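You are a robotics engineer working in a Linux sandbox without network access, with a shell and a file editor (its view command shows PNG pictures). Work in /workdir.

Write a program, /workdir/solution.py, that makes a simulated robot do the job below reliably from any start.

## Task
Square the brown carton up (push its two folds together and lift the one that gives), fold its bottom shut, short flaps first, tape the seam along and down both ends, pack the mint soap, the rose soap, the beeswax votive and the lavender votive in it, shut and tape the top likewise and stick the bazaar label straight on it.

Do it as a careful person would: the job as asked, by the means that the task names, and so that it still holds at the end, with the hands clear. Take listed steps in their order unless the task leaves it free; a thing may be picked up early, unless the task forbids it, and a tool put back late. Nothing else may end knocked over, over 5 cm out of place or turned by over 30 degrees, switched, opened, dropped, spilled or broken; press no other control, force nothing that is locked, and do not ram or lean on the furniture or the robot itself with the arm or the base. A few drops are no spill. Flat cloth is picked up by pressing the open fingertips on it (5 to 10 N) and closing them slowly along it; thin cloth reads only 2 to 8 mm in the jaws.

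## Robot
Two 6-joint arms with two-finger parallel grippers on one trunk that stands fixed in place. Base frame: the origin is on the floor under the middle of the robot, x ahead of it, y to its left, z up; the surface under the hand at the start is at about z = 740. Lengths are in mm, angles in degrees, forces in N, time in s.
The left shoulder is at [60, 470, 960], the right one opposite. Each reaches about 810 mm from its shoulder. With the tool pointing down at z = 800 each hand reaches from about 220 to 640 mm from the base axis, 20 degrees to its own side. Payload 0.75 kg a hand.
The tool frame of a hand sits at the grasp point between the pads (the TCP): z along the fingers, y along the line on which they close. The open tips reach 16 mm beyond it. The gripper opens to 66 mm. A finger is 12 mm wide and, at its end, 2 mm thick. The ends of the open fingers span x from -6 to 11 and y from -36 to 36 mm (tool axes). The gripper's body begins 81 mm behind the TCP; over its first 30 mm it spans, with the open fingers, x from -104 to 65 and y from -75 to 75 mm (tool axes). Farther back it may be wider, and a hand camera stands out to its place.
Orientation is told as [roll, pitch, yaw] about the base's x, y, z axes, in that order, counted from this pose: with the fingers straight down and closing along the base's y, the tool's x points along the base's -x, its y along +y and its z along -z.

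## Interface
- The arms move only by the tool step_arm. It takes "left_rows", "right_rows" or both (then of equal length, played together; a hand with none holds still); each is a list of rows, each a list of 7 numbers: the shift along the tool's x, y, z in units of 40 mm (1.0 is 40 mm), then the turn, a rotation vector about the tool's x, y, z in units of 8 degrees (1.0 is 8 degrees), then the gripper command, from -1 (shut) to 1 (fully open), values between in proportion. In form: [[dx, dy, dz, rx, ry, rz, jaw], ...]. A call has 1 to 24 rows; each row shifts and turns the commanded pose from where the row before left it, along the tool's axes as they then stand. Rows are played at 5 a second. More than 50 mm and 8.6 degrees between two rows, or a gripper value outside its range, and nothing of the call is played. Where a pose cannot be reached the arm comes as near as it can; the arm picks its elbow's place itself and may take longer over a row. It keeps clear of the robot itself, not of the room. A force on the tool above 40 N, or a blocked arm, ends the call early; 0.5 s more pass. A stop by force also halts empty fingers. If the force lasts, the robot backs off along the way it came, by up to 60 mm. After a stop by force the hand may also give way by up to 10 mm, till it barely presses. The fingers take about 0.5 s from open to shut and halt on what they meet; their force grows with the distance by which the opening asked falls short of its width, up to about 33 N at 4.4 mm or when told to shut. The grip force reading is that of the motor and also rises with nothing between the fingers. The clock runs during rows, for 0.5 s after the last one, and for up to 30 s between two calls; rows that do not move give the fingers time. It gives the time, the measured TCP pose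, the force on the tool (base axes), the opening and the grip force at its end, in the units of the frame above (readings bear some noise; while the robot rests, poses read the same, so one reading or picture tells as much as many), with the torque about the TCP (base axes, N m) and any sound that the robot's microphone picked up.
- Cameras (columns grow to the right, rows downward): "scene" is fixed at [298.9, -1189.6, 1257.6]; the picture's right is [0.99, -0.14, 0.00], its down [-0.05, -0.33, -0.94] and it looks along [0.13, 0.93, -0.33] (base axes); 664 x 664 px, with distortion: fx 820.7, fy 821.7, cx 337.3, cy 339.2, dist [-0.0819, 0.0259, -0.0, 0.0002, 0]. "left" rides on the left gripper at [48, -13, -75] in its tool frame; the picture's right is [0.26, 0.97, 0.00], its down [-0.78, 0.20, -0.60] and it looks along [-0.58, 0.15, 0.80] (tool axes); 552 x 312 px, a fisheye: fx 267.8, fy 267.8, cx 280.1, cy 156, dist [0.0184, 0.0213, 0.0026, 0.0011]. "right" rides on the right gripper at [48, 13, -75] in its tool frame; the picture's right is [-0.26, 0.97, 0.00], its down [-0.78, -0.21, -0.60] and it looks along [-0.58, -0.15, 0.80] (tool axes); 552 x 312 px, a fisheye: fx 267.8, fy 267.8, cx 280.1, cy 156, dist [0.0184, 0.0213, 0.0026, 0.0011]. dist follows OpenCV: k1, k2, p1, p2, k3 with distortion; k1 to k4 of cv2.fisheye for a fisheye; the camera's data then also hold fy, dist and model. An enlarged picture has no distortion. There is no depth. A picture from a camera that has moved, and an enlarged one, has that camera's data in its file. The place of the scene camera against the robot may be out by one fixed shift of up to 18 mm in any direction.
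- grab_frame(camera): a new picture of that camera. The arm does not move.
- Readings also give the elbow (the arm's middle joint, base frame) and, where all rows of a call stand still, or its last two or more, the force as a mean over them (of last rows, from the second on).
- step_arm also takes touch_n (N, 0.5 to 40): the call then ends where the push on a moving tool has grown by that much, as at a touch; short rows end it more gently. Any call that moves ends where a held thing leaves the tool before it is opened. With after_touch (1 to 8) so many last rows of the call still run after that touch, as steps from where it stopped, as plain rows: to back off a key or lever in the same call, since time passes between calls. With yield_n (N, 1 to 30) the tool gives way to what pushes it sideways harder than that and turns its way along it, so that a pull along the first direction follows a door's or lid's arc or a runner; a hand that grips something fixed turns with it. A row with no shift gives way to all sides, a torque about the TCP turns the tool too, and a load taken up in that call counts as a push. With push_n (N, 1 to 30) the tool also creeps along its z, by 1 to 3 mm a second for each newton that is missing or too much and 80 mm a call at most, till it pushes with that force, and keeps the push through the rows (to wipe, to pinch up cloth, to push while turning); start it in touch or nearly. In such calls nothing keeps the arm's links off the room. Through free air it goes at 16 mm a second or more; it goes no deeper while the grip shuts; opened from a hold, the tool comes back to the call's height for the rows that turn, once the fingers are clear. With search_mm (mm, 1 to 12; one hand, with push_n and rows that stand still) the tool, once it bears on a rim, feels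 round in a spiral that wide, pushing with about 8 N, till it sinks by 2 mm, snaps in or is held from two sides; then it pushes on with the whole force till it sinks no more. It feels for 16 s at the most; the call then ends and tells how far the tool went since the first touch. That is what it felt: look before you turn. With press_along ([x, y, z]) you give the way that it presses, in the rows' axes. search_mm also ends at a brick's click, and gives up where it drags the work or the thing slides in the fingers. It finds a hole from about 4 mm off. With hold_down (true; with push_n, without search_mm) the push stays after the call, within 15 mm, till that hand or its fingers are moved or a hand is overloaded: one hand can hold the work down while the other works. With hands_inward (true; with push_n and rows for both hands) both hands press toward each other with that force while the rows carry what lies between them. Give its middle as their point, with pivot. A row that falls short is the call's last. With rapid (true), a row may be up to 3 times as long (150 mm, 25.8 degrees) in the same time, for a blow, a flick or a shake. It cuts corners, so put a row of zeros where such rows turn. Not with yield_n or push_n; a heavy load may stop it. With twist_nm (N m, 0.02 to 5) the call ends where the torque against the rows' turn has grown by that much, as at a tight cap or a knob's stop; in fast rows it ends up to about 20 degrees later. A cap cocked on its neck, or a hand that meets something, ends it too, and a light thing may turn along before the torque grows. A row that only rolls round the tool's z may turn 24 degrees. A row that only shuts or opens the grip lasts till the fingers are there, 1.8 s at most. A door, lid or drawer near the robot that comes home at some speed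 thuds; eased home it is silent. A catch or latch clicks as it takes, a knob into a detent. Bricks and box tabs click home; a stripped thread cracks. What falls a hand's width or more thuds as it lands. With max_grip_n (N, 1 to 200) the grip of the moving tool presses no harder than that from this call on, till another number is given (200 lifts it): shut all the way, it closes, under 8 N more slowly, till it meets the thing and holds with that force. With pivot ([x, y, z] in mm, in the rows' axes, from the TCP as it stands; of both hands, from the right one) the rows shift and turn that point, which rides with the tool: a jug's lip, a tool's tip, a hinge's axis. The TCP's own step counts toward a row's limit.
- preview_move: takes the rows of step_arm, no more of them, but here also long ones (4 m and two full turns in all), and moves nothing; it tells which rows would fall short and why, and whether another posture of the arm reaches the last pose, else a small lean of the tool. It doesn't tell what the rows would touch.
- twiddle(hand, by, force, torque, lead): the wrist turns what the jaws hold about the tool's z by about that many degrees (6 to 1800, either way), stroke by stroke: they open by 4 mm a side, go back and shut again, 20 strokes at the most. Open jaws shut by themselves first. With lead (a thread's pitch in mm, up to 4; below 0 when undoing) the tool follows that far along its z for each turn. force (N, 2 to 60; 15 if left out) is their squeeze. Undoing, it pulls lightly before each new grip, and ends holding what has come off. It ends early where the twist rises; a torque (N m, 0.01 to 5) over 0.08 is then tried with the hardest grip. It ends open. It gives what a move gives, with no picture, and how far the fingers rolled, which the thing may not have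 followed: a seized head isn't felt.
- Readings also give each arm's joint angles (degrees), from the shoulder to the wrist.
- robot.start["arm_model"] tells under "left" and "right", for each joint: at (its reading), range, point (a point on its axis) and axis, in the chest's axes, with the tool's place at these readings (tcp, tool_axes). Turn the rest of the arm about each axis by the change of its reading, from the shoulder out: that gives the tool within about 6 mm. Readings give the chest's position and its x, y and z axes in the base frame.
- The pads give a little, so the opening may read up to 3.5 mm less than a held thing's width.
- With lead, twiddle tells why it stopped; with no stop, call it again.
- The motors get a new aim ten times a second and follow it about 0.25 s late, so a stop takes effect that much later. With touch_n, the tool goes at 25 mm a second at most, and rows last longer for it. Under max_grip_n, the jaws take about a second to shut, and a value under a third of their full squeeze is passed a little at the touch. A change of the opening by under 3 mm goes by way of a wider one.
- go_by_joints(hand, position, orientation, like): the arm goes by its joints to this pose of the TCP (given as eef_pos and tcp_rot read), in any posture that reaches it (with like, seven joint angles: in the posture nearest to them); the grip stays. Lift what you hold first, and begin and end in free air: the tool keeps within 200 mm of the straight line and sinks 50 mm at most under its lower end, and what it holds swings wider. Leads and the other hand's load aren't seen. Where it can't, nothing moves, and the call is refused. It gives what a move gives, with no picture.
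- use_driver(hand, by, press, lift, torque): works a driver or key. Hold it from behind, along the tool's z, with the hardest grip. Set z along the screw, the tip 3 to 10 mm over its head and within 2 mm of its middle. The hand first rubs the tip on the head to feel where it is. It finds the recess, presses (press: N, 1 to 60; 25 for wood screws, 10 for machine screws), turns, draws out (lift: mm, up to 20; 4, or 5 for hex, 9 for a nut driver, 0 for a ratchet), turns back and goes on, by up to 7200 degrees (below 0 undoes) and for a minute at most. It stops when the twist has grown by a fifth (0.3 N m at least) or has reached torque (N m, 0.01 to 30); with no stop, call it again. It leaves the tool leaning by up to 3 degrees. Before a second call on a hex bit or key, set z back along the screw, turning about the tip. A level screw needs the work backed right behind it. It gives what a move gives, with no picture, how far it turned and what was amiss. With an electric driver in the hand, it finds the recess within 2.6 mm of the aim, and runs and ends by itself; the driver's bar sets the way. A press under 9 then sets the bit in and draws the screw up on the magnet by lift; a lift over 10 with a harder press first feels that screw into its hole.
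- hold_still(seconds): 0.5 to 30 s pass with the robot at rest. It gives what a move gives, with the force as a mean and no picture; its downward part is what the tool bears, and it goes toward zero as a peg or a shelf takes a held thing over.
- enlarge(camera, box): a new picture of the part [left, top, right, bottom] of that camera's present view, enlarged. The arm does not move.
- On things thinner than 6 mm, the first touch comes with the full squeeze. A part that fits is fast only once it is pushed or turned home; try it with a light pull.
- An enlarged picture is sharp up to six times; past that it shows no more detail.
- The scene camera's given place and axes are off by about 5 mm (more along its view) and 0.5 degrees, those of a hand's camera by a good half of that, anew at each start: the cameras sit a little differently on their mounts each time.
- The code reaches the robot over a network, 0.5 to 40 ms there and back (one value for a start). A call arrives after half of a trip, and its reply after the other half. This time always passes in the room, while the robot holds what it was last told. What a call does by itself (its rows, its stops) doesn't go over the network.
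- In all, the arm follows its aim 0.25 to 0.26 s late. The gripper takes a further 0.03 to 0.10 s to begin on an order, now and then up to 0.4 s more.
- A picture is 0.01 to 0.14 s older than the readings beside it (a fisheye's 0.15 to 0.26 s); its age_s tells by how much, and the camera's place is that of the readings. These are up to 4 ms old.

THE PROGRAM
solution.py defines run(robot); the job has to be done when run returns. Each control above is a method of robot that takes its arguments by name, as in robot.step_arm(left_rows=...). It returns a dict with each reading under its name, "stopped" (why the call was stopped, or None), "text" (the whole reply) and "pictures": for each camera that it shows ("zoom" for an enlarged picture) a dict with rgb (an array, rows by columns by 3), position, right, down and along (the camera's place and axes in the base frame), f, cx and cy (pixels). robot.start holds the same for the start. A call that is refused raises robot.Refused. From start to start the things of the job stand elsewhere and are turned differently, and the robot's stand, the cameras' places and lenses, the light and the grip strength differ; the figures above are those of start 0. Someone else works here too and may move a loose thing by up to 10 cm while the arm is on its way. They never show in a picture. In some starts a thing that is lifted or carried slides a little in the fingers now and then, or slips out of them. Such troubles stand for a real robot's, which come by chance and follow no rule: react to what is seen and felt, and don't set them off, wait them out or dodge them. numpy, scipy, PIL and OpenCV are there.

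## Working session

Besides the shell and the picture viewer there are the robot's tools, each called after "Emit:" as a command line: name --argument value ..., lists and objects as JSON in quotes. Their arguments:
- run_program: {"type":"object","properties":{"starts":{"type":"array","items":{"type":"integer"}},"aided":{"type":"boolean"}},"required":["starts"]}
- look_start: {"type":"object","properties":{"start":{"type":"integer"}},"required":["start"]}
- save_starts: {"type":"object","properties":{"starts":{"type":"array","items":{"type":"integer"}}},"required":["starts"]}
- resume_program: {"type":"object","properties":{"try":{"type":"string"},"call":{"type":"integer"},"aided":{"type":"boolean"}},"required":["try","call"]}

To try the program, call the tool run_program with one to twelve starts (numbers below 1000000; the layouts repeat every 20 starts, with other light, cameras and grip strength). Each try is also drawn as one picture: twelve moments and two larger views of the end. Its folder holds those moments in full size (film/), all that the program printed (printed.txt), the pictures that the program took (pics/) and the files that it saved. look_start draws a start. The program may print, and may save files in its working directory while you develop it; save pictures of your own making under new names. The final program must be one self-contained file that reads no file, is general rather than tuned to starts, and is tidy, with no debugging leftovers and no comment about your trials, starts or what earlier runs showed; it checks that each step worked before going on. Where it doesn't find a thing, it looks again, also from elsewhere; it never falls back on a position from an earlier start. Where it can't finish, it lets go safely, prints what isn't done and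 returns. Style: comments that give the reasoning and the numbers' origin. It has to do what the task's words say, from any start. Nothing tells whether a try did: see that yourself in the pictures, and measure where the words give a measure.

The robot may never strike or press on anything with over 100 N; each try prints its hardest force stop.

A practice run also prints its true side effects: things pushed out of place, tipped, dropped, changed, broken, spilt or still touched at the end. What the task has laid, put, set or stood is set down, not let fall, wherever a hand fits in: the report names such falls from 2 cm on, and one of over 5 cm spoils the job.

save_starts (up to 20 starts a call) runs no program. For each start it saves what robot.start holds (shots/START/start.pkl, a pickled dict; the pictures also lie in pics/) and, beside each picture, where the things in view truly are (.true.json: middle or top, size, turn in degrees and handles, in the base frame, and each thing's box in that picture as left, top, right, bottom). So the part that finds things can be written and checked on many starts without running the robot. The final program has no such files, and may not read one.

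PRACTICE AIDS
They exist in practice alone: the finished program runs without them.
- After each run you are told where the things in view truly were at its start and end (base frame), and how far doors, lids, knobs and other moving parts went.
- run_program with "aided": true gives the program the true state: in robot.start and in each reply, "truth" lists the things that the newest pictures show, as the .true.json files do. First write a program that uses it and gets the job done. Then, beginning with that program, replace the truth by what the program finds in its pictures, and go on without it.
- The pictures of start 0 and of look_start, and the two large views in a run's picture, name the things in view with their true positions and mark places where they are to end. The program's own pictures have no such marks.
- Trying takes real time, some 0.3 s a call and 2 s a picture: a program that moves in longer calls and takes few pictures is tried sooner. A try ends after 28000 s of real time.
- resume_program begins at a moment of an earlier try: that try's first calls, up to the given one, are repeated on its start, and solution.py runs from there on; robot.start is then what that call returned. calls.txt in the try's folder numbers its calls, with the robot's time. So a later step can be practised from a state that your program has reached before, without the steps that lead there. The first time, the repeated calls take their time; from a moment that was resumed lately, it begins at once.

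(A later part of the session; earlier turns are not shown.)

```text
truly, at the start (base frame, mm): mint soap middle [624.0, -140.0, 753.0], turned -44.0 degrees; brown carton inside top [411.0, -255.0, 818.0], turned -56.0 degrees; rose soap middle [412.0, 90.0, 753.0], turned 178.0 degrees; beeswax votive middle [340.0, 112.0, 758.0], turned -119.0 degrees; lavender votive middle [480.0, -2.0, 758.0], turned 153.0 degrees; bazaar label middle [629.0, 44.0, 815.0], turned -83.0 degrees; brown carton back bottom flap middle [459.0, -404.0, 751.0], turned to 0.0 degrees (shut 90.0, open 0.0); brown carton back wall middle [532.0, -354.0, 751.0], turned to 178.0 degrees (shut 90.0, open 0.0); brown carton front bottom flap middle [374.0, -280.0, 742.0], turned to 0.0 degrees (shut 90.0, open 0.0); brown carton right bottom flap middle [482.0, -431.0, 744.0], turned to -0.0 degrees (shut 90.0, open 0.0); brown carton left bottom flap middle [358.0, -249.0, 748.0], turned to 0.0 degrees (shut 90.0, open 0.0); brown carton right wall middle [552.0, -383.0, 744.0], turned to 2.0 degrees (shut 90.0, open 0.0); brown carton left wall middle [428.0, -201.0, 748.0], turned to 2.0 degrees (shut 90.0, open 0.0); brown carton back top flap middle [605.0, -304.0, 751.0], turned to 0.0 degrees (shut 90.0, open 0.0); brown carton right top flap middle [622.0, -335.0, 744.0], turned to -0.0 degrees (shut 90.0, open 0.0); brown carton front top flap middle [521.0, -180.0, 742.0], turned to 0.0 degrees (shut 90.0, open 0.0)
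truly, at the end (base frame, mm): brown carton middle [436.0, -123.0, 792.0], turned -47.0 degrees; bazaar label middle [406.0, -155.0, 845.0], turned -137.0 degrees; brown carton back top flap middle [355.0, -205.0, 843.0], turned to 90.0 degrees (shut 90.0, open 0.0); brown carton right top flap middle [430.0, -232.0, 839.0], turned to 90.0 degrees (shut 90.0, open 0.0); brown carton back wall middle [326.0, -231.0, 792.0], turned to 92.1 degrees (shut 90.0, open 0.0); brown carton right wall middle [457.0, -259.0, 792.0], turned to 87.9 degrees (shut 90.0, open 0.0); brown carton front top flap middle [408.0, -149.0, 843.0], turned to 90.3 degrees (shut 90.0, open 0.0); brown carton left top flap middle [332.0, -122.0, 839.0], turned to 90.0 degrees (shut 90.0, open 0.0); brown carton right bottom flap middle [430.0, -232.0, 745.0], turned to 89.7 degrees (shut 90.0, open 0.0); brown carton back bottom flap middle [355.0, -205.0, 742.0], turned to 90.0 degrees (shut 90.0, open 0.0); brown carton left wall middle [305.0, -94.0, 792.0], turned to 87.9 degrees (shut 90.0, open 0.0); red tape gun middle [598.0, -583.0, 769.0], turned 11.0 degrees
truly, parts that move: brown carton back bottom flap turns from 90 (shut) to 0 (open) degrees: 0 at the start, -2.6 to 90.4 on the way, 90 at the end; brown carton back wall turns from 90 (shut) to 0 (open) degrees: 178 at the start, 53.3 to 178 on the way, 92.1 at the end; brown carton front bottom flap turns from 90 (shut) to 0 (open) degrees: 0 at the start, -1.5 to 90.3 on the way, 90 at the end; brown carton right bottom flap turns from 90 (shut) to 0 (open) degrees: -0 at the start, -0 to 169.5 on the way, 89.7 at the end; brown carton left bottom flap turns from 90 (shut) to 0 (open) degrees: 0 at the start, 0 to 169.6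 on the way, 89.7 at the end; brown carton right wall turns from 90 (shut) to 0 (open) degrees: 2 at the start, 2 to 126.7 on the way, 87.9 at the end; brown carton left wall turns from 90 (shut) to 0 (open) degrees: 2 at the start, 2 to 126.7 on the way, 87.9 at the end; brown carton back top flap turns from 90 (shut) to 0 (open) degrees: 0 at the start, -48.9 to 90.4 on the way, 90 at the end

start 57: the program ran to its end; ended at 1769 s after 953 calls; force stops 0; side effects: none; picture: runs/091_start57/film.png
truly, at the start (base frame, mm): brown carton middle [391.0, -79.0, 742.0], turned -80.0 degrees; mint soap middle [576.0, 30.0, 753.0], turned 157.0 degrees; brown carton inside top [347.0, -87.0, 818.0], turned -80.0 degrees; rose soap middle [450.0, 274.0, 753.0], turned -162.0 degrees; beeswax votive middle [380.0, 184.0, 758.0], turned 60.0 degrees; lavender votive middle [396.0, 111.0, 758.0], turned -87.0 degrees; bazaar label middle [593.0, 203.0, 815.0], turned -71.0 degrees; brown carton left bottom flap middle [301.0, -59.0, 748.0], turned to 0.0 degrees (shut 90.0, open 0.0); brown carton left wall middle [385.0, -44.0, 748.0], turned to 2.0 degrees (shut 90.0, open 0.0); brown carton front bottom flap middle [304.0, -94.0, 742.0], turned to 0.0 degrees (shut 90.0, open 0.0); label feeder middle [618.0, 212.0, 777.0], turned -71.0 degrees; brown carton left top flap middle [469.0, -30.0, 748.0], turned to 0.0 degrees (shut 90.0, open 0.0); brown carton front top flap middle [479.0, -64.0, 742.0], turned to 0.0 degrees (shut 90.0, open 0.0); brown carton back bottom flap middle [329.0, -242.0, 751.0], turned to 0.0 degrees (shut 90.0, open 0.0); brown carton back wall middle [416.0, -227.0, 751.0], turned to 178.0 degrees (shut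 90.0, open 0.0); brown carton back top flap middle [504.0, -212.0, 751.0], turned to 0.0 degrees (shut 90.0, open 0.0)
truly, at the end (base frame, mm): brown carton middle [438.0, -125.0, 792.0], turned -46.0 degrees; bazaar label middle [406.0, -168.0, 845.0], turned -136.0 degrees; brown carton back top flap middle [359.0, -208.0, 843.0], turned to 90.1 degrees (shut 90.0, open 0.0); brown carton right top flap middle [436.0, -233.0, 839.0], turned to 90.0 degrees (shut 90.0, open 0.0); brown carton back wall middle [332.0, -235.0, 792.0], turned to 91.9 degrees (shut 90.0, open 0.0); brown carton right wall middle [463.0, -260.0, 792.0], turned to 88.1 degrees (shut 90.0, open 0.0); brown carton front top flap middle [411.0, -151.0, 843.0], turned to 90.3 degrees (shut 90.0, open 0.0); brown carton left top flap middle [335.0, -126.0, 839.0], turned to 90.0 degrees (shut 90.0, open 0.0); brown carton back bottom flap middle [359.0, -208.0, 742.0], turned to 90.0 degrees (shut 90.0, open 0.0); red tape gun middle [565.0, -410.0, 769.0], turned 16.0 degrees; brown carton left wall middle [307.0, -100.0, 792.0], turned to 88.1 degrees (shut 90.0, open 0.0); label feeder middle [618.0, 211.0, 777.0], turned -71.0 degrees; brown carton front bottom flap middle [411.0, -151.0, 742.0], turned to 90.0 degrees (shut 90.0, open 0.0); brown carton left bottom flap middle [335.0, -126.0, 745.0], turned to 89.7 degrees (shut 90.0, open 0.0)
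truly, parts that move: brown carton left bottom flap turns from 90 (shut) to 0 (open) degrees: 0 at the start, 0 to 172 on the way, 89.7 at the end; brown carton left wall turns from 90 (shut) to 0 (open) degrees: 2 at the start, 2 to 126.4 on the way, 88.1 at the end; brown carton front bottom flap turns from 90 (shut) to 0 (open) degrees: 0 at the start, -1.5 to 90.5 on the way, 90 at the end; brown carton left top flap turns from 90 (shut) to 0 (open) degrees: 0 at the start, -0.1 to 168.6 on the way, 90 at the end; brown carton front top flap turns from 90 (shut) to 0 (open) degrees: 0 at the start, -61.2 to 90.4 on the way, 90.3 at the end; brown carton back bottom flap turns from 90 (shut) to 0 (open) degrees: 0 at the start, -13.3 to 90.5 on the way, 90 at the end; brown carton back wall turns from 90 (shut) to 0 (open) degrees: 178 at the start, 53.6 to 178 on the way, 91.9 at the end; brown carton back top flap turns from 90 (shut) to 0 (open) degrees: 0 at the start, -41.4 to 90.4 on the way, 90.1 at the end

start 44: the program ran to its end; ended at 1851 s after 1024 calls; force stops 0; side effects: none; picture: runs/091_start44/film.png
truly, at the start (base frame, mm): brown carton middle [424.0, -181.0, 742.0], turned -81.0 degrees; mint soap middle [400.0, 5.0, 753.0], turned -169.0 degrees; brown carton inside top [380.0, -187.0, 818.0], turned -81.0 degrees; rose soap middle [498.0, 144.0, 753.0], turned 17.0 degrees; beeswax votive middle [362.0, 176.0, 758.0], turned 75.0 degrees; lavender votive middle [588.0, -54.0, 758.0], turned 166.0 degrees; bazaar label middle [591.0, 126.0, 815.0], turned -84.0 degrees; brown carton left bottom flap middle [334.0, -159.0, 748.0], turned to 0.0 degrees (shut 90.0, open 0.0); brown carton front bottom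 flap middle [336.0, -194.0, 742.0], turned to 0.0 degrees (shut 90.0, open 0.0); brown carton left wall middle [418.0, -146.0, 748.0], turned to 2.0 degrees (shut 90.0, open 0.0); brown carton left top flap middle [502.0, -133.0, 748.0], turned to 0.0 degrees (shut 90.0, open 0.0); brown carton back bottom flap middle [358.0, -342.0, 751.0], turned to 0.0 degrees (shut 90.0, open 0.0); brown carton front top flap middle [511.0, -168.0, 742.0], turned to 0.0 degrees (shut 90.0, open 0.0); brown carton back wall middle [446.0, -329.0, 751.0], turned to 178.0 degrees (shut 90.0, open 0.0); brown carton right bottom flap middle [367.0, -376.0, 744.0], turned to -0.0 degrees (shut 90.0, open 0.0); label feeder middle [616.0, 129.0, 777.0], turned -84.0 degrees
truly, at the end (base frame, mm): brown carton middle [469.0, -133.0, 792.0], turned -48.0 degrees; bazaar label middle [430.0, -166.0, 845.0], turned -138.0 degrees; brown carton back top flap middle [388.0, -215.0, 843.0], turned to 90.2 degrees (shut 90.0, open 0.0); brown carton right top flap middle [462.0, -242.0, 839.0], turned to 90.0 degrees (shut 90.0, open 0.0); brown carton back wall middle [359.0, -240.0, 792.0], turned to 92.6 degrees (shut 90.0, open 0.0); brown carton right wall middle [489.0, -270.0, 792.0], turned to 87.4 degrees (shut 90.0, open 0.0); brown carton front top flap middle [441.0, -158.0, 843.0], turned to 90.3 degrees (shut 90.0, open 0.0); brown carton back bottom flap middle [388.0, -215.0, 742.0], turned to 90.0 degrees (shut 90.0, open 0.0); brown carton right bottom flap middle [462.0, -242.0, 745.0], turned to 89.7 degrees (shut 90.0, open 0.0); red tape gun middle [566.0, -495.0, 769.0], turned 11.0 degrees; brown carton left wall middle [339.0, -103.0, 792.0], turned to 87.4 degrees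 (shut 90.0, open 0.0)
truly, parts that move: brown carton left bottom flap turns from 90 (shut) to 0 (open) degrees: 0 at the start, 0 to 169.2 on the way, 89.7 at the end; brown carton front bottom flap turns from 90 (shut) to 0 (open) degrees: 0 at the start, -1.5 to 90.3 on the way, 90 at the end; brown carton left wall turns from 90 (shut) to 0 (open) degrees: 2 at the start, 2 to 127.8 on the way, 87.4 at the end; brown carton left top flap turns from 90 (shut) to 0 (open) degrees: 0 at the start, 0 to 168.9 on the way, 90 at the end; brown carton back bottom flap turns from 90 (shut) to 0 (open) degrees: 0 at the start, -2.4 to 90.3 on the way, 90 at the end; brown carton front top flap turns from 90 (shut) to 0 (open) degrees: 0 at the start, -72.6 to 90.4 on the way, 90.3 at the end; brown carton back wall turns from 90 (shut) to 0 (open) degrees: 178 at the start, 52.2 to 178 on the way, 92.6 at the end; brown carton right bottom flap turns from 90 (shut) to 0 (open) degrees: -0 at the start, -0 to 167.7 on the way, 89.7 at the end

start 55: the program ran to its end; ended at 1924 s after 1016 calls; force stops 0; side effects: none; picture: runs/091_start55/film.png
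truly, at the start (base frame, mm): brown carton middle [402.0, -270.0, 742.0], turned -34.0 degrees; mint soap middle [321.0, -82.0, 753.0], turned -178.0 degrees; brown carton inside top [377.0, -307.0, 818.0], turned -34.0 degrees; rose soap middle [332.0, 4.0, 753.0], turned -114.0 degrees; beeswax votive middle [333.0, 92.0, 758.0], turned 117.0 degrees; lavender votive middle [470.0, 17.0, 758.0], turned 130.0 degrees; bazaar label middle [600.0, -71.0, 815.0], turned -99.0 degrees; brown carton left bottom flap middle [326.0, -321.0, 748.0], turned to 0.0 degrees (shut 90.0, open 0.0); brown carton front bottom flap middle [353.0, -344.0, 742.0], turned to 0.0 degrees (shut 90.0, open 0.0); brown carton left wall middle [373.0, -250.0, 748.0], turned to 2.0 degrees (shut 90.0, open 0.0); brown carton left top flap middle [421.0, -180.0, 748.0], turned to 0.0 degrees (shut 90.0, open 0.0); brown carton back bottom flap middle [477.0, -427.0, 751.0], turned to 0.0 degrees (shut 90.0, open 0.0); brown carton front top flap middle [452.0, -196.0, 742.0], turned to 0.0 degrees (shut 90.0, open 0.0); brown carton back wall middle [527.0, -354.0, 751.0], turned to 178.0 degrees (shut 90.0, open 0.0); label feeder middle [626.0, -75.0, 777.0], turned -99.0 degrees; brown carton right bottom flap middle [508.0, -444.0, 744.0], turned to -0.0 degrees (shut 90.0, open 0.0)
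truly, at the end (base frame, mm): brown carton middle [443.0, -122.0, 792.0], turned -47.0 degrees; bazaar label middle [408.0, -161.0, 845.0], turned -136.0 degrees; brown carton back top flap middle [363.0, -206.0, 843.0], turned to 90.2 degrees (shut 90.0, open 0.0); brown carton right top flap middle [439.0, -232.0, 839.0], turned to 90.0 degrees (shut 90.0, open 0.0); brown carton back wall middle [336.0, -232.0, 792.0], turned to 92.6 degrees (shut 90.0, open 0.0); brown carton right wall middle [466.0, -258.0, 792.0], turned to 87.4 degrees (shut 90.0, open 0.0); brown carton front top flap middle [415.0, -148.0, 843.0], turned to 90.3 degrees (shut 90.0, open 0.0); brown carton left top flap middle [339.0, -123.0, 839.0], turned to 90.0 degrees (shut 90.0, open 0.0); red tape gun middle [548.0, -579.0, 769.0], turned 6.0 degrees; brown carton left wall middle [312.0, -96.0, 792.0], turned to 87.4 degrees (shut 90.0, open 0.0)
truly, parts that move: brown carton left bottom flap turns from 90 (shut) to 0 (open) degrees: 0 at the start, 0 to 168.4 on the way, 89.7 at the end; brown carton front bottom flap turns from 90 (shut) to 0 (open) degrees: 0 at the start, -1.5 to 90.3 on the way, 90 at the end; brown carton left wall turns from 90 (shut) to 0 (open) degrees: 2 at the start, 2 to 126.6 on the way, 87.4 at the end; brown carton left top flap turns from 90 (shut) to 0 (open) degrees: 0 at the start, 0 to 170.9 on the way, 90 at the end; brown carton back bottom flap turns from 90 (shut) to 0 (open) degrees: 0 at the start, -13.5 to 90.4 on the way, 90 at the end; brown carton front top flap turns from 90 (shut) to 0 (open) degrees: 0 at the start, -56.6 to 90.4 on the way, 90.3 at the end; brown carton back wall turns from 90 (shut) to 0 (open) degrees: 178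 at the start, 53.4 to 178 on the way, 92.6 at the end; brown carton right bottom flap turns from 90 (shut) to 0 (open) degrees: -0 at the start, -1.1 to 172 on the way, 89.7 at the end

start 6: the program ran to its end; ended at 2212 s after 1150 calls; force stops 0; side effects: none; picture: runs/091_start6/film.png
truly, at the start (base frame, mm): brown carton middle [460.0, -200.0, 742.0], turned -90.0 degrees; mint soap middle [486.0, -53.0, 753.0], turned -88.0 degrees; brown carton inside top [415.0, -200.0, 818.0], turned -90.0 degrees; rose soap middle [516.0, 127.0, 753.0], turned 97.0 degrees; beeswax votive middle [319.0, 124.0, 758.0], turned -165.0 degrees; lavender votive middle [343.0, -8.0, 758.0], turned 25.0 degrees; bazaar label middle [625.0, 70.0, 815.0], turned -90.0 degrees; brown carton left bottom flap middle [375.0, -165.0, 748.0], turned to 0.0 degrees (shut 90.0, open 0.0); brown carton left wall middle [460.0, -165.0, 748.0], turned to 2.0 degrees (shut 90.0, open 0.0); brown carton front bottom flap middle [371.0, -200.0, 742.0], turned to 0.0 degrees (shut 90.0, open 0.0); brown carton left top flap middle [545.0, -165.0, 748.0], turned to 0.0 degrees (shut 90.0, open 0.0); brown carton front top flap middle [549.0, -200.0, 742.0], turned to 0.0 degrees (shut 90.0, open 0.0); brown carton back wall middle [460.0, -350.0, 751.0], turned to 178.0 degrees (shut 90.0, open 0.0); brown carton back bottom flap middle [371.0, -350.0, 751.0], turned to 0.0 degrees (shut 90.0, open 0.0); brown carton back top flap middle [549.0, -350.0, 751.0], turned to 0.0 degrees (shut 90.0, open 0.0); label feeder middle [651.0, 70.0, 777.0], turned -90.0 degrees
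truly, at the end (base frame, mm): brown carton middle [420.0, -107.0, 792.0], turned -49.0 degrees; mint soap middle [368.0, -118.0, 759.0], turned -24.0 degrees; bazaar label middle [389.0, -140.0, 845.0], turned -138.0 degrees; brown carton right top flap middle [411.0, -216.0, 839.0], turned to 90.0 degrees (shut 90.0, open 0.0); brown carton back top flap middle [336.0, -186.0, 843.0], turned to 90.2 degrees (shut 90.0, open 0.0); brown carton back wall middle [307.0, -211.0, 792.0], turned to 92.1 degrees (shut 90.0, open 0.0); brown carton right wall middle [436.0, -244.0, 792.0], turned to 87.9 degrees (shut 90.0, open 0.0); brown carton front top flap middle [391.0, -132.0, 843.0], turned to 90.3 degrees (shut 90.0, open 0.0); red tape gun middle [517.0, -603.0, 769.0], turned 10.0 degrees; brown carton left top flap middle [317.0, -102.0, 839.0], turned to 90.0 degrees (shut 90.0, open 0.0); brown carton left wall middle [291.0, -74.0, 792.0], turned to 87.9 degrees (shut 90.0, open 0.0)
truly, parts that move: brown carton left bottom flap turns from 90 (shut) to 0 (open) degrees: 0 at the start, 0 to 167.7 on the way, 89.7 at the end; brown carton left wall turns from 90 (shut) to 0 (open) degrees: 2 at the start, 2 to 125.7 on the way, 87.9 at the end; brown carton front bottom flap turns from 90 (shut) to 0 (open) degrees: 0 at the start, -1.5 to 90.3 on the way, 90 at the end; brown carton left top flap turns from 90 (shut) to 0 (open) degrees: 0 at the start, 0 to 165.8 on the way, 90 at the end; brown carton front top flap turns from 90 (shut) to 0 (open) degrees: 0 at the start, -28.2 to 90.4 on the way, 90.3 at the end; brown carton back wall turns from 90 (shut) to 0 (open) degrees: 178 at the start, 54.3 to 178 on the way, 92.1 at the end; brown carton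 back bottom flap turns from 90 (shut) to 0 (open) degrees: 0 at the start, -2.6 to 90.3 on the way, 90 at the end; brown carton back top flap turns from 90 (shut) to 0 (open) degrees: 0 at the start, -18.2 to 90.4 on the way, 90.2 at the end

start 48: the program ran to its end; ended at 2064 s after 1161 calls; force stops 0; side effects: none; picture: runs/091_start48/film.png
truly, at the start (base frame, mm): brown carton middle [454.0, -125.0, 742.0], turned -65.0 degrees; mint soap middle [392.0, 204.0, 753.0], turned 61.0 degrees; brown carton inside top [413.0, -144.0, 818.0], turned -65.0 degrees; rose soap middle [517.0, 201.0, 753.0], turned -69.0 degrees; beeswax votive middle [393.0, 113.0, 758.0], turned -170.0 degrees; lavender votive middle [483.0, 77.0, 758.0], turned 166.0 degrees; bazaar label middle [644.0, 117.0, 815.0], turned -76.0 degrees; brown carton left bottom flap middle [362.0, -130.0, 748.0], turned to 0.0 degrees (shut 90.0, open 0.0); brown carton front bottom flap middle [374.0, -163.0, 742.0], turned to 0.0 degrees (shut 90.0, open 0.0); brown carton left wall middle [439.0, -94.0, 748.0], turned to 2.0 degrees (shut 90.0, open 0.0); brown carton back bottom flap middle [438.0, -299.0, 751.0], turned to 0.0 degrees (shut 90.0, open 0.0); brown carton left top flap middle [516.0, -57.0, 748.0], turned to 0.0 degrees (shut 90.0, open 0.0); brown carton back wall middle [518.0, -261.0, 751.0], turned to 178.0 degrees (shut 90.0, open 0.0); brown carton right bottom flap middle [456.0, -329.0, 744.0], turned to -0.0 degrees (shut 90.0, open 0.0); brown carton front top flap middle [534.0, -87.0, 742.0], turned to 0.0 degrees (shut 90.0, open 0.0); brown carton right wall middle [533.0, -293.0, 744.0], turned to 2.0 degrees (shut 90.0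, open 0.0)
truly, at the end (base frame, mm): brown carton middle [450.0, -135.0, 792.0], turned -53.0 degrees; bazaar label middle [415.0, -173.0, 845.0], turned -142.0 degrees; brown carton back top flap middle [362.0, -210.0, 843.0], turned to 90.1 degrees (shut 90.0, open 0.0); brown carton right top flap middle [435.0, -243.0, 839.0], turned to 91.0 degrees (shut 90.0, open 0.0); brown carton back wall middle [332.0, -233.0, 792.0], turned to 92.6 degrees (shut 90.0, open 0.0); brown carton right wall middle [459.0, -273.0, 792.0], turned to 87.4 degrees (shut 90.0, open 0.0); brown carton front top flap middle [420.0, -158.0, 843.0], turned to 90.3 degrees (shut 90.0, open 0.0); brown carton right bottom flap middle [435.0, -243.0, 745.0], turned to 89.7 degrees (shut 90.0, open 0.0); brown carton back bottom flap middle [362.0, -210.0, 742.0], turned to 90.0 degrees (shut 90.0, open 0.0); brown carton left wall middle [323.0, -95.0, 792.0], turned to 87.4 degrees (shut 90.0, open 0.0)
truly, parts that move: brown carton left bottom flap turns from 90 (shut) to 0 (open) degrees: 0 at the start, 0 to 168.9 on the way, 89.7 at the end; brown carton front bottom flap turns from 90 (shut) to 0 (open) degrees: 0 at the start, -1.5 to 90.3 on the way, 90 at the end; brown carton left wall turns from 90 (shut) to 0 (open) degrees: 2 at the start, 2 to 130.9 on the way, 87.4 at the end; brown carton back bottom flap turns from 90 (shut) to 0 (open) degrees: 0 at the start, -2.8 to 90.3 on the way, 90 at the end; brown carton left top flap turns from 90 (shut) to 0 (open) degrees: 0 at the start, 0 to 166.4 on the way, 90 at the end; brown carton back wall turns from 90 (shut) to 0 (open) degrees: 178 at the start, 49.2 to 178 on the way, 92.6 at the end; brown carton right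 bottom flap turns from 90 (shut) to 0 (open) degrees: -0 at the start, -0 to 167.8 on the way, 89.7 at the end; brown carton front top flap turns from 90 (shut) to 0 (open) degrees: 0 at the start, -43.4 to 90.4 on the way, 90.3 at the end

start 50: the program ran to its end; ended at 1591 s after 849 calls; force stops 0; side effects: none; picture: runs/091_start50/film.png
truly, at the start (base frame, mm): brown carton middle [439.0, -146.0, 742.0], turned -93.0 degrees; mint soap middle [297.0, 37.0, 753.0], turned 89.0 degrees; brown carton inside top [395.0, -144.0, 818.0], turned -93.0 degrees; rose soap middle [410.0, 147.0, 753.0], turned 34.0 degrees; beeswax votive middle [550.0, 10.0, 758.0], turned 175.0 degrees; lavender votive middle [460.0, 52.0, 758.0], turned 46.0 degrees; bazaar label middle [567.0, 125.0, 815.0], turned -90.0 degrees; brown carton left bottom flap middle [356.0, -107.0, 748.0], turned to 0.0 degrees (shut 90.0, open 0.0); brown carton front bottom flap middle [351.0, -142.0, 742.0], turned to 0.0 degrees (shut 90.0, open 0.0); brown carton left wall middle [441.0, -111.0, 748.0], turned to 2.0 degrees (shut 90.0, open 0.0); brown carton back bottom flap middle [343.0, -291.0, 751.0], turned to 0.0 degrees (shut 90.0, open 0.0); brown carton back wall middle [431.0, -296.0, 751.0], turned to 178.0 degrees (shut 90.0, open 0.0); brown carton left top flap middle [526.0, -116.0, 748.0], turned to 0.0 degrees (shut 90.0, open 0.0); brown carton front top flap middle [528.0, -151.0, 742.0], turned to 0.0 degrees (shut 90.0, open 0.0); brown carton back top flap middle [520.0, -301.0, 751.0], turned to 0.0 degrees (shut 90.0, open 0.0); label feeder middle [593.0, 125.0, 777.0], turned -90.0 degrees
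truly, at the end (base frame, mm): brown carton middle [448.0, -136.0, 792.0], turned -51.0 degrees; mint soap middle [394.0, -148.0, 759.0], turned 143.0 degrees; bazaar label middle [409.0, -169.0, 846.0], turned -141.0 degrees; brown carton back top flap middle [363.0, -214.0, 843.0], turned to 90.0 degrees (shut 90.0, open 0.0); brown carton right top flap middle [436.0, -245.0, 839.0], turned to 90.0 degrees (shut 90.0, open 0.0); brown carton back wall middle [334.0, -239.0, 792.0], turned to 92.6 degrees (shut 90.0, open 0.0); brown carton right wall middle [462.0, -274.0, 792.0], turned to 87.4 degrees (shut 90.0, open 0.0); brown carton front top flap middle [419.0, -160.0, 843.0], turned to 90.3 degrees (shut 90.0, open 0.0); brown carton left top flap middle [345.0, -129.0, 839.0], turned to 90.0 degrees (shut 90.0, open 0.0); brown carton back bottom flap middle [363.0, -214.0, 742.0], turned to 90.0 degrees (shut 90.0, open 0.0); red tape gun middle [569.0, -488.0, 769.0], turned 21.0 degrees; brown carton left wall middle [320.0, -101.0, 792.0], turned to 87.4 degrees (shut 90.0, open 0.0); label feeder middle [593.0, 125.0, 777.0], turned -90.0 degrees; brown carton front bottom flap middle [419.0, -160.0, 742.0], turned to 90.0 degrees (shut 90.0, open 0.0); brown carton left bottom flap middle [345.0, -129.0, 745.0], turned to 89.7 degrees (shut 90.0, open 0.0)
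truly, parts that move: brown carton left bottom flap turns from 90 (shut) to 0 (open) degrees: 0 at the start, 0 to 168.5 on the way, 89.7 at the end; brown carton front bottom flap turns from 90 (shut) to 0 (open) degrees: 0 at the start, -1.3 to 90.4 on the way, 90 at the end; brown carton left wall turns from 90 (shut) to 0 (open) degrees: 2 at the start, 2 to 124.9 on the way, 87.4 at the end; brown carton back bottom flap turns from 90 (shut) to 0 (open) degrees: 0 at the start, -2.7 to 90.4 on the way, 90 at the end; brown carton back wall turns from 90 (shut) to 0 (open) degrees: 178 at the start, 55.1 to 178 on the way, 92.6 at the end; brown carton left top flap turns from 90 (shut) to 0 (open) degrees: 0 at the start, 0 to 167.6 on the way, 90 at the end; brown carton front top flap turns from 90 (shut) to 0 (open) degrees: 0 at the start, -62.6 to 90.3 on the way, 90.3 at the end; brown carton back top flap turns from 90 (shut) to 0 (open) degrees: 0 at the start, -44.7 to 90.4 on the way, 90 at the end

start 59: the program ran to its end; ended at 1856 s after 992 calls; force stops 0; side effects: none; picture: runs/091_start59/film.png
truly, at the start (base frame, mm): brown carton middle [520.0, -223.0, 742.0], turned -105.0 degrees; mint soap middle [351.0, -91.0, 753.0], turned 123.0 degrees; brown carton inside top [477.0, -212.0, 818.0], turned -105.0 degrees; rose soap middle [468.0, 143.0, 753.0], turned -95.0 degrees; beeswax votive middle [357.0, 82.0, 758.0], turned 157.0 degrees; lavender votive middle [434.0, 29.0, 758.0], turned 81.0 degrees; bazaar label middle [641.0, 73.0, 815.0], turned -92.0 degrees; brown carton back bottom flap middle [395.0, -345.0, 751.0], turned to 0.0 degrees (shut 90.0, open 0.0); brown carton front bottom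 flap middle [434.0, -200.0, 742.0], turned to 0.0 degrees (shut 90.0, open 0.0); brown carton left bottom flap middle [447.0, -167.0, 748.0], turned to 0.0 degrees (shut 90.0, open 0.0); brown carton right bottom flap middle [390.0, -380.0, 744.0], turned to -0.0 degrees (shut 90.0, open 0.0); brown carton back wall middle [481.0, -368.0, 751.0], turned to 178.0 degrees (shut 90.0, open 0.0); brown carton left wall middle [529.0, -189.0, 748.0], turned to 2.0 degrees (shut 90.0, open 0.0); label feeder middle [667.0, 73.0, 777.0], turned -92.0 degrees; brown carton left top flap middle [611.0, -211.0, 748.0], turned to 0.0 degrees (shut 90.0, open 0.0); brown carton back top flap middle [567.0, -391.0, 751.0], turned to 0.0 degrees (shut 90.0, open 0.0)
truly, at the end (base frame, mm): brown carton middle [455.0, -114.0, 792.0], turned -52.0 degrees; mint soap middle [404.0, -124.0, 759.0], turned -28.0 degrees; bazaar label middle [419.0, -148.0, 845.0], turned -142.0 degrees; brown carton right top flap middle [441.0, -223.0, 839.0], turned to 90.3 degrees (shut 90.0, open 0.0); brown carton back top flap middle [368.0, -190.0, 843.0], turned to 90.1 degrees (shut 90.0, open 0.0); brown carton back wall middle [338.0, -214.0, 792.0], turned to 92.6 degrees (shut 90.0, open 0.0); brown carton right wall middle [465.0, -252.0, 792.0], turned to 87.4 degrees (shut 90.0, open 0.0); brown carton front top flap middle [425.0, -138.0, 843.0], turned to 90.3 degrees (shut 90.0, open 0.0); brown carton left top flap middle [352.0, -105.0, 838.0], turned to 92.1 degrees (shut 90.0, open 0.0); brown carton back bottom flap middle [368.0, -190.0, 742.0], turned to 90.0 degrees (shut 90.0, open 0.0); red tape gun middle [585.0, -594.0, 769.0], turned 13.0 degrees; brown carton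 left wall middle [328.0, -76.0, 792.0], turned to 87.4 degrees (shut 90.0, open 0.0); brown carton front bottom flap middle [425.0, -138.0, 742.0], turned to 90.0 degrees (shut 90.0, open 0.0)
truly, parts that move: brown carton back bottom flap turns from 90 (shut) to 0 (open) degrees: 0 at the start, -2.2 to 90.3 on the way, 90 at the end; brown carton front bottom flap turns from 90 (shut) to 0 (open) degrees: 0 at the start, -1.9 to 90.3 on the way, 90 at the end; brown carton left bottom flap turns from 90 (shut) to 0 (open) degrees: 0 at the start, 0 to 167.4 on the way, 89.7 at the end; brown carton right bottom flap turns from 90 (shut) to 0 (open) degrees: -0 at the start, -0 to 170.7 on the way, 89.7 at the end; brown carton back wall turns from 90 (shut) to 0 (open) degrees: 178 at the start, 53.9 to 178 on the way, 92.6 at the end; brown carton left wall turns from 90 (shut) to 0 (open) degrees: 2 at the start, 2 to 126.1 on the way, 87.4 at the end; brown carton left top flap turns from 90 (shut) to 0 (open) degrees: 0 at the start, 0 to 170.8 on the way, 92.1 at the end; brown carton back top flap turns from 90 (shut) to 0 (open) degrees: 0 at the start, -46.3 to 90.4 on the way, 90.1 at the end

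start 49: the program ran to its end; ended at 1661 s after 889 calls; force stops 1, the hardest at 50 N; side effects: none; picture: runs/091_start49/film.png
truly, at the start (base frame, mm): brown carton middle [346.0, -242.0, 742.0], turned -87.0 degrees; mint soap middle [367.0, 30.0, 753.0], turned -105.0 degrees; brown carton inside top [302.0, -244.0, 818.0], turned -87.0 degrees; rose soap middle [467.0, 64.0, 753.0], turned 93.0 degrees; beeswax votive middle [345.0, 120.0, 758.0], turned -22.0 degrees; lavender votive middle [355.0, -53.0, 758.0], turned 12.0 degrees; bazaar label middle [586.0, -47.0, 815.0], turned -85.0 degrees; brown carton back top flap middle [442.0, -388.0, 751.0], turned to 0.0 degrees (shut 90.0, open 0.0); brown carton back wall middle [353.0, -392.0, 751.0], turned to 178.0 degrees (shut 90.0, open 0.0); brown carton front top flap middle [435.0, -238.0, 742.0], turned to 0.0 degrees (shut 90.0, open 0.0); red tape gun middle [447.0, -605.0, 769.0], turned 25.0 degrees; brown carton back bottom flap middle [264.0, -396.0, 751.0], turned to 0.0 degrees (shut 90.0, open 0.0); label feeder middle [612.0, -44.0, 777.0], turned -85.0 degrees; brown carton left top flap middle [430.0, -203.0, 748.0], turned to 0.0 degrees (shut 90.0, open 0.0); brown carton left wall middle [345.0, -207.0, 748.0], turned to 2.0 degrees (shut 90.0, open 0.0); brown carton left bottom flap middle [260.0, -211.0, 748.0], turned to 0.0 degrees (shut 90.0, open 0.0)
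truly, at the end (base frame, mm): brown carton middle [437.0, -127.0, 792.0], turned -47.0 degrees; bazaar label middle [403.0, -163.0, 845.0], turned -137.0 degrees; brown carton back top flap middle [357.0, -210.0, 843.0], turned to 90.1 degrees (shut 90.0, open 0.0); brown carton right top flap middle [433.0, -237.0, 839.0], turned to 90.0 degrees (shut 90.0, open 0.0); brown carton back wall middle [329.0, -236.0, 792.0], turned to 92.5 degrees (shut 90.0, open 0.0); brown carton right wall middle [460.0, -263.0, 792.0], turned to 87.5 degrees (shut 90.0, open 0.0); red tape gun middle [454.0, -609.0, 769.0], turned 24.0 degrees; brown carton front top flap middle [409.0, -153.0, 843.0], turned to 90.3 degrees (shut 90.0, open 0.0); brown carton left top flap middle [334.0, -127.0, 839.0], turned to 90.0 degrees (shut 90.0, open 0.0); brown carton left wall middle [307.0, -100.0, 792.0], turned to 87.5 degrees (shut 90.0, open 0.0); brown carton front bottom flap middle [409.0, -153.0, 742.0], turned to 90.0 degrees (shut 90.0, open 0.0)
truly, parts that move: brown carton back top flap turns from 90 (shut) to 0 (open) degrees: 0 at the start, -47.6 to 90.4 on the way, 90.1 at the end; brown carton back wall turns from 90 (shut) to 0 (open) degrees: 178 at the start, 55 to 178 on the way, 92.5 at the end; brown carton front top flap turns from 90 (shut) to 0 (open) degrees: 0 at the start, -38.8 to 90.4 on the way, 90.3 at the end; brown carton back bottom flap turns from 90 (shut) to 0 (open) degrees: 0 at the start, -13 to 90.4 on the way, 90 at the end; brown carton left top flap turns from 90 (shut) to 0 (open) degrees: 0 at the start, 0 to 168.1 on the way, 90 at the end; brown carton left wall turns from 90 (shut) to 0 (open) degrees: 2 at the start, 2 to 125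 on the way, 87.5 at the end; brown carton left bottom flap turns from 90 (shut) to 0 (open) degrees: 0 at the start, 0 to 167.8 on the way, 89.7 at the end; brown carton front bottom flap turns from 90 (shut) to 0 (open) degrees: 0 at the start, -1.5 to 90.3 on the way, 90 at the end
```

```bash
cd /workdir && cp -r fin fin_091 && ls runs | grep 091 && grep -i "trouble\|SKIP\|CAP\|is_taped\|DONE\|STOP" runs/091_start*/log.txt | cut -c1-220 | head -100
```

```text
091_start41
091_start43
091_start44
091_start48
091_start49
091_start50
091_start52
091_start54
091_start55
091_start57
091_start59
091_start6
runs/091_start41/log.txt:  [208] STOP stopped in row 14 (right hand): the held thing left the tool; the commanded pose
runs/091_start41/log.txt:    [259] is_taped False 0
runs/091_start41/log.txt:    [442] is_taped True 0
runs/091_start41/log.txt:    [739] is_taped False 0
runs/091_start41/log.txt:    [913] is_taped True 0
runs/091_start41/log.txt:[954] t=1780 DONE
runs/091_start43/log.txt:  [275] STOP stopped in row 14 (right hand): the held thing left the tool; the commanded pose
runs/091_start43/log.txt:    [280] is_taped False 0
runs/091_start43/log.txt:    [469] is_taped True 0
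runs/091_start43/log.txt:    [779] is_taped False 0
runs/091_start43/log.txt:    [958] is_taped True 0
runs/091_start43/log.txt:[995] t=1836 DONE
runs/091_start44/log.txt:    [280] is_taped False 0
runs/091_start44/log.txt:    [481] is_taped True 0
runs/091_start44/log.txt:    [800] is_taped False 0
runs/091_start44/log.txt:    [982] is_taped True 0
runs/091_start44/log.txt:[1024] t=1851 DONE
runs/091_start48/log.txt:    [277] is_taped False 0
runs/091_start48/log.txt:    [474] is_taped False 0
runs/091_start48/log.txt:    [586] is_taped True 0
runs/091_start48/log.txt:  [886] STOP stopped in row 14 (right hand): the held thing left the tool; the commanded pose
runs/091_start48/log.txt:  [919] STOP stopped in row 14 (right hand): the held thing left the tool; the commanded pose
runs/091_start48/log.txt:    [924] is_taped False 0
runs/091_start48/log.txt:    [1119] is_taped True 0
runs/091_start48/log.txt:[1161] t=2064 DONE
runs/091_start49/log.txt:    [229] is_taped False 0
runs/091_start49/log.txt:    [406] is_taped True 0
runs/091_start49/log.txt:  [621] STOP stopped in row 12 (right hand): the force on the tool passed its limit at 50 N (
runs/091_start49/log.txt:[621] trouble in fold the top's short flaps : the right hand was stopped: stopped in row 12 (right hand): the force on the tool passed its limit at 50 N (the readings are from after the stop); th
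runs/091_start49/log.txt:    [674] is_taped False 0
runs/091_start49/log.txt:    [851] is_taped True 0
runs/091_start49/log.txt:[889] t=1661 DONE
runs/091_start50/log.txt:    [212] is_taped False 0
runs/091_start50/log.txt:    [369] is_taped True 0
runs/091_start50/log.txt:    [628] is_taped False 0
runs/091_start50/log.txt:    [807] is_taped True 0
runs/091_start50/log.txt:[849] t=1591 DONE
runs/091_start52/log.txt:    [237] is_taped False 0
runs/091_start52/log.txt:    [416] is_taped True 0
runs/091_start52/log.txt:    [698] is_taped False 0
runs/091_start52/log.txt:    [883] is_taped True 0
runs/091_start52/log.txt:[922] t=1730 DONE
runs/091_start54/log.txt:  [205] STOP stopped in row 14 (right hand): the held thing left the tool; the commanded pose
runs/091_start54/log.txt:    [211] is_taped False 0
runs/091_start54/log.txt:    [382] is_taped True 0
runs/091_start54/log.txt:  [658] STOP stopped in row 14 (right hand): the held thing left the tool; the commanded pose
runs/091_start54/log.txt:  [689] STOP stopped in row 14 (right hand): the held thing left the tool; the commanded pose
runs/091_start54/log.txt:    [694] is_taped False 0
runs/091_start54/log.txt:    [870] is_taped True 0
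runs/091_start54/log.txt:  [878] STOP stopped in row 4 (left hand): the force on the tool passed its limit at 40 N (th
runs/091_start54/log.txt:[878] trouble in lay the label on : the left hand was stopped: stopped in row 4 (left hand): the force on the tool passed its limit at 40 N (the readings are from after the stop); the commanded p
runs/091_start54/log.txt:  [911] STOP stopped in row 5 (left hand): the held thing left the tool; the commanded pose i
runs/091_start54/log.txt:[952] CAP lay the label on peel_label
runs/091_start55/log.txt:    [315] is_taped False 0
runs/091_start55/log.txt:    [495] is_taped True 0
runs/091_start55/log.txt:    [793] is_taped False 0
runs/091_start55/log.txt:    [972] is_taped True 0
runs/091_start55/log.txt:[1016] t=1924 DONE
runs/091_start57/log.txt:    [275] is_taped False 0
runs/091_start57/log.txt:    [450] is_taped True 0
runs/091_start57/log.txt:  [722] STOP stopped in row 14 (right hand): the held thing left the tool; the commanded pose
runs/091_start57/log.txt:    [727] is_taped False 0
runs/091_start57/log.txt:    [908] is_taped True 0
runs/091_start57/log.txt:[953] t=1769 DONE
runs/091_start59/log.txt:    [269] is_taped False 0
runs/091_start59/log.txt:    [462] is_taped True 0
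runs/091_start59/log.txt:  [768] STOP stopped in row 14 (right hand): the held thing left the tool; the commanded pose
runs/091_start59/log.txt:    [773] is_taped False 0
runs/091_start59/log.txt:    [953] is_taped True 0
runs/091_start59/log.txt:[992] t=1856 DONE
runs/091_start6/log.txt:    [245] is_taped False 0
runs/091_start6/log.txt:    [423] is_taped False 0
runs/091_start6/log.txt:    [523] is_taped True 0
runs/091_start6/log.txt:    [794] is_taped False 0
runs/091_start6/log.txt:    [992] is_taped False 0
runs/091_start6/log.txt:    [1092] is_taped True 0
runs/091_start6/log.txt:[1127] trouble in rub the label down : the label does not lie straight on the carton
runs/091_start6/log.txt:[1150] t=2212 DONE
```

```bash
cd /workdir && wc -l fin/*.py && cat fin/12label.py fin/13job.py
```

```text
   161 fin/01kin.py
    98 fin/02room.py
   276 fin/03see.py
   301 fin/04arm.py
   185 fin/05things.py
   208 fin/06find.py
   220 fin/07goods.py
   272 fin/08open.py
   221 fin/09flaps.py
   264 fin/10tape.py
    94 fin/11pack.py
   123 fin/12label.py
    85 fin/13job.py
  2508 total


# ---------------------------------------------------------------- the label

LABEL_Z, LABEL_LONG, LABEL_LEAN = 815.0, 114.0, 70.0
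LABEL_ASIDE = 25.0      # the leaflet shows it lengthwise, a little to one side of the seam
LABEL_BITE = 16.0       # how far over its edge the fingertips go


def peeling(place, R):
    """The way to pinch the label's free edge and to peel it up and back off its feeder."""
    d = heading(place[2])
    edge = level(place, LABEL_Z) - d * LABEL_LONG / 2
    marks = (-50, 40), (-15, 0), (LABEL_BITE, 0), (6, 15), (-20, 60), (-55, 165)
    return [tip_row(edge + d * along + Z * up, R) for along, up in marks]


def label_box(x):
    """The label by its middle, its azimuth and the angle at which it hangs."""
    return [Box(x[:3], turn(Z, x[3]) @ turn(Y, x[4]), vec(LABEL_LONG, 76, 0.6) / 2)]


class Labeller(Packer):
    """The left hand lays the label on; the right one rubs it down."""

    def __init__(self, robot):
        super().__init__(robot)
        self.pinch = None      # once the label is peeled: the tool's axes against it, the posture for laying it, and where it was

    def on_top(self, along, up):
        return self.carton.top + self.carton.R @ vec(along, -LABEL_ASIDE, up)

    def laying(self, R):
        """The label hangs down by 35 degrees, so its far end lands first, and the rest is rolled on."""
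        return [tip_row(self.on_top(along, up), turn(Z, self.carton.yaw + 180) @ R)
                for along, up in ((30, 150), (30, 60), (37, 35), (43, 12), (70, 16), (95, 55))]

    def peeling_plan(self):
        """(plan, the tool's axes against the label, the posture for laying it); a far label is pinched at a slant."""
        place, found = self.places["label"], []
        for roll, side in product((90, -90), range(-40, 41, 10)):
            R = aim(0, LABEL_LEAN, roll) @ turn(Y, side)
            peel = self.choose("left", [(peeling(place, turn(Z, place[2]) @ R), 0)], 36, ("label",), 12)
            lay = self.choose("left", [(self.laying(R), 0)], 16, ("carton flap",), 12)
            if peel and lay:      # the less the hand turns between the two, the less the label swings
                found.append((min(peel.worth, lay.worth) - abs(side) / 4 - norm(peel.qs[-1] - lay.qs[0]) / 10, peel, R, lay.qs[0]))
        if not found:
            raise Trouble("the left hand does not reach the label")
        return max(found, key=lambda each: each[0])[1:]

    def peel_label(self):
        self.park("right")
        for _ in range(3):
            self.find("label")
            peel, R, like = self.peeling_plan()
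            self.go("left", peel.way[0]._replace(jaw=36), peel.qs[0])
            # From here it shows nearly edge on: enough to tell that it is still there, not to measure it.
            place = self.places["label"]
            middle = np.stack(np.meshgrid((-35, -15, 5, 25), (-24, -8, 8, 24)), -1) @ turn(Z, place[2]).T[:2]
            if (self.look("left").sample("white", middle + level(place, LABEL_Z)) < 0.3).mean() > 0.2:
                continue
            self.move("left", peel.way[1])
            self.settle("left")
            self.move("left", peel.way[2], Row(jaw=SHUT), STAY, STAY, STAY, max_grip_n=200)
            self.move("left", *peel.way[3:], speed=40)
            self.left.load = np.array([[*(Z * 16 + R.T @ vec(cosd(35), 0, -sind(35)) * far), 45] for far in (25, 55, 85)])
            self.pinch = R, like, self.places.pop("label")
            return
        raise Trouble("the label could not be taken")

    def see_label(self, middle, hang):
        """How far the label at about that place is turned against the seam; None if it is not there."""
        for slant in (25, 10):
            view = self.look_at("right", middle, 280, self.carton.yaw, slant)
            found = fit(lambda x: [(view, "white", label_box(x), ())], np.r_[middle, self.carton.yaw + 180, hang],
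                        (12, 12, 2 + hang / 5, 8, 1 + hang / 3), (24, 16, 10, 6, 4, 3))
            if sound(found):
                return found.x[3] - self.carton.yaw - 180
        return None

    def rubbing_plan(self):
        options = [([tip_row(self.on_top(along, up), aim(self.carton.yaw + yaw, lean, roll), 44)
                     for along, up in ((-12, 70), (-12, 0), (-52, 0))], -abs(yaw) / 3)
                   for yaw, lean, roll in product((0, -15, -30), (15, 25, 35), (0, 180))]
        return self.choose("right", options, 44, ("carton",), other=self.other("right"))

    def lay_label(self):
        """Lays the label on the carton, and lets go of it while the right hand holds it down."""
        for _ in range(3):
            if self.pinch is None:
                self.peel_label()
            R, like, feeder = self.pinch
            self.see_carton()
            self.park("right")
            self.go("left", self.laying(R)[0], like, 120)
            askew = self.see_label(self.on_top(-5, 129), 35)
            if askew is not None:
                break
            self.left.load, self.pinch = NO_LOAD, None
            self.note("label", feeder)
        else:
            raise Trouble("the label does not come off its feeder")
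        way = self.laying(turn(Z, -askew) @ R)
        self.move("left", *way[:2], speed=50)
        self.settle("left")
        self.move("left", *way[2:4], speed=40)
        self.left.load = NO_LOAD
        above, down, _ = self.begin(self.rubbing_plan(), "hold the label down")
        self.move("right", Row(down.p + Z * 12), down, Row(push=-Z * 7), STAY, speed=50)
        # The lower finger is glued to the label, and comes off only while that is held down.
        self.move("left", Row(jaw=16), STAY, STAY, *way[4:], speed=30)
        self.park("left")
        self.move("right", Row(push=NIL), above)

    def rub_label(self):
        above, down, _ = self.begin(self.rubbing_plan(), "rub the label down")
        for end in (64, -42):
            far = down.p + self.carton.R[:, 0] * end
            self.move("right", Row(down.p + Z * 10), down, Row(push=-Z * 6), Row(far), STAY, Row(push=NIL), Row(far + Z * 30), speed=40)
        self.move("right", above)
        askew = self.see_label(self.on_top(0, 1), 0)
        if askew is None or abs(askew) > 10:
            raise Trouble("the label does not lie straight on the carton")


# ---------------------------------------------------------------- the job

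class Job(Labeller):
    def steps(self):
        """The job's steps in their order. Each begins from what is seen, and so may be begun again."""
        return [("look the table over", self.survey),
                ("square the carton", self.square),
                ("stand it on end", self.stand_up),
                ("fold the bottom's short flaps", self.fold_short_flaps),
                ("shut and tape the bottom", self.seal),
                ("turn the carton over", self.turn_over),
                ("spread the top's long flaps", self.spread),
                *((f"pack the {name}", lambda name=name: self.pack(name)) for name in SLOTS),
                ("fold the top's short flaps", self.fold_short_flaps),
                ("shut and tape the top", self.seal),
                ("lay the label on", self.lay_label),
                ("rub the label down", self.rub_label),
                ("tidy up", self.tidy)]

    def turn_over(self):
        for _ in range(3):
            if self.carton.folds[5] > 45:
                return
            self.centre()
            self.carry(True)
        raise Trouble("the carton is not turned over")

    def tidy(self):
        """Draws the hands back, after putting the gun back if it has slipped from the fingers."""
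        off = self.places["tape gun"] - self.gun_place
        if norm(off[:2]) > 35 or abs(wrap(off[2])) > 20:
            self.take_gun()
            self.put_gun()
        self.park(*SIDE)

    def let_go(self):
        """Lifts the hands off what they touch, sets down what they hold, and draws them back."""
        for hand, arm in reversed(self.arms.items()):      # the gun's tape tears while the left hand still presses
            if not self.parked(hand):
                arm.restart(*arm.neutral())
                self.move(hand, Row(arm.p + Z * np.clip(TABLE_Z + 330 - arm.p[2], 0, 110)), may_stop=True)
        if self.held:
            self.put_aside()
        elif self.gun_place is not None and "tape gun" not in self.places:
            self.put_gun()
        self.park(*SIDE)

    def look_again(self):
        """Finds the carton and the loose things as a mishap has left them."""
        if self.carton and self.carton.stands:
            self.see_carton({}, {1: 46, 3: 46})
        for name, place in list(self.places.items()):
            if len(place) == 3 and "unknown" not in self.room:
                with suppress(Trouble):      # a thing that is missing matters only to the steps that need it
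                    (self.recover if name == self.last_gripped else self.find)(name)

    def attempt(self, step):
        """Does a step, and after a mishap begins it again, twice at the most."""
        for again in (True, True, False):
            try:
                return step()
            except Trouble:
                if not again:
                    raise
                self.let_go()
                self.look_again()


def run(robot):
    job = Job(robot)
    steps = job.steps()
    try:
        while steps:
            job.attempt(steps[0][1])
            steps.pop(0)
    except Trouble as trouble:
        print(f"Stopped, because {trouble}. Not done: {'; '.join(what for what, _ in steps)}.")
        try:
            job.let_go()
        except Trouble as trouble:
            print(f"The hands stay where they are, because {trouble}.")
    else:
        print("The carton is packed, taped and labelled" + "".join(f", but {flaw}" for flaw in job.flaws) + ".")
```

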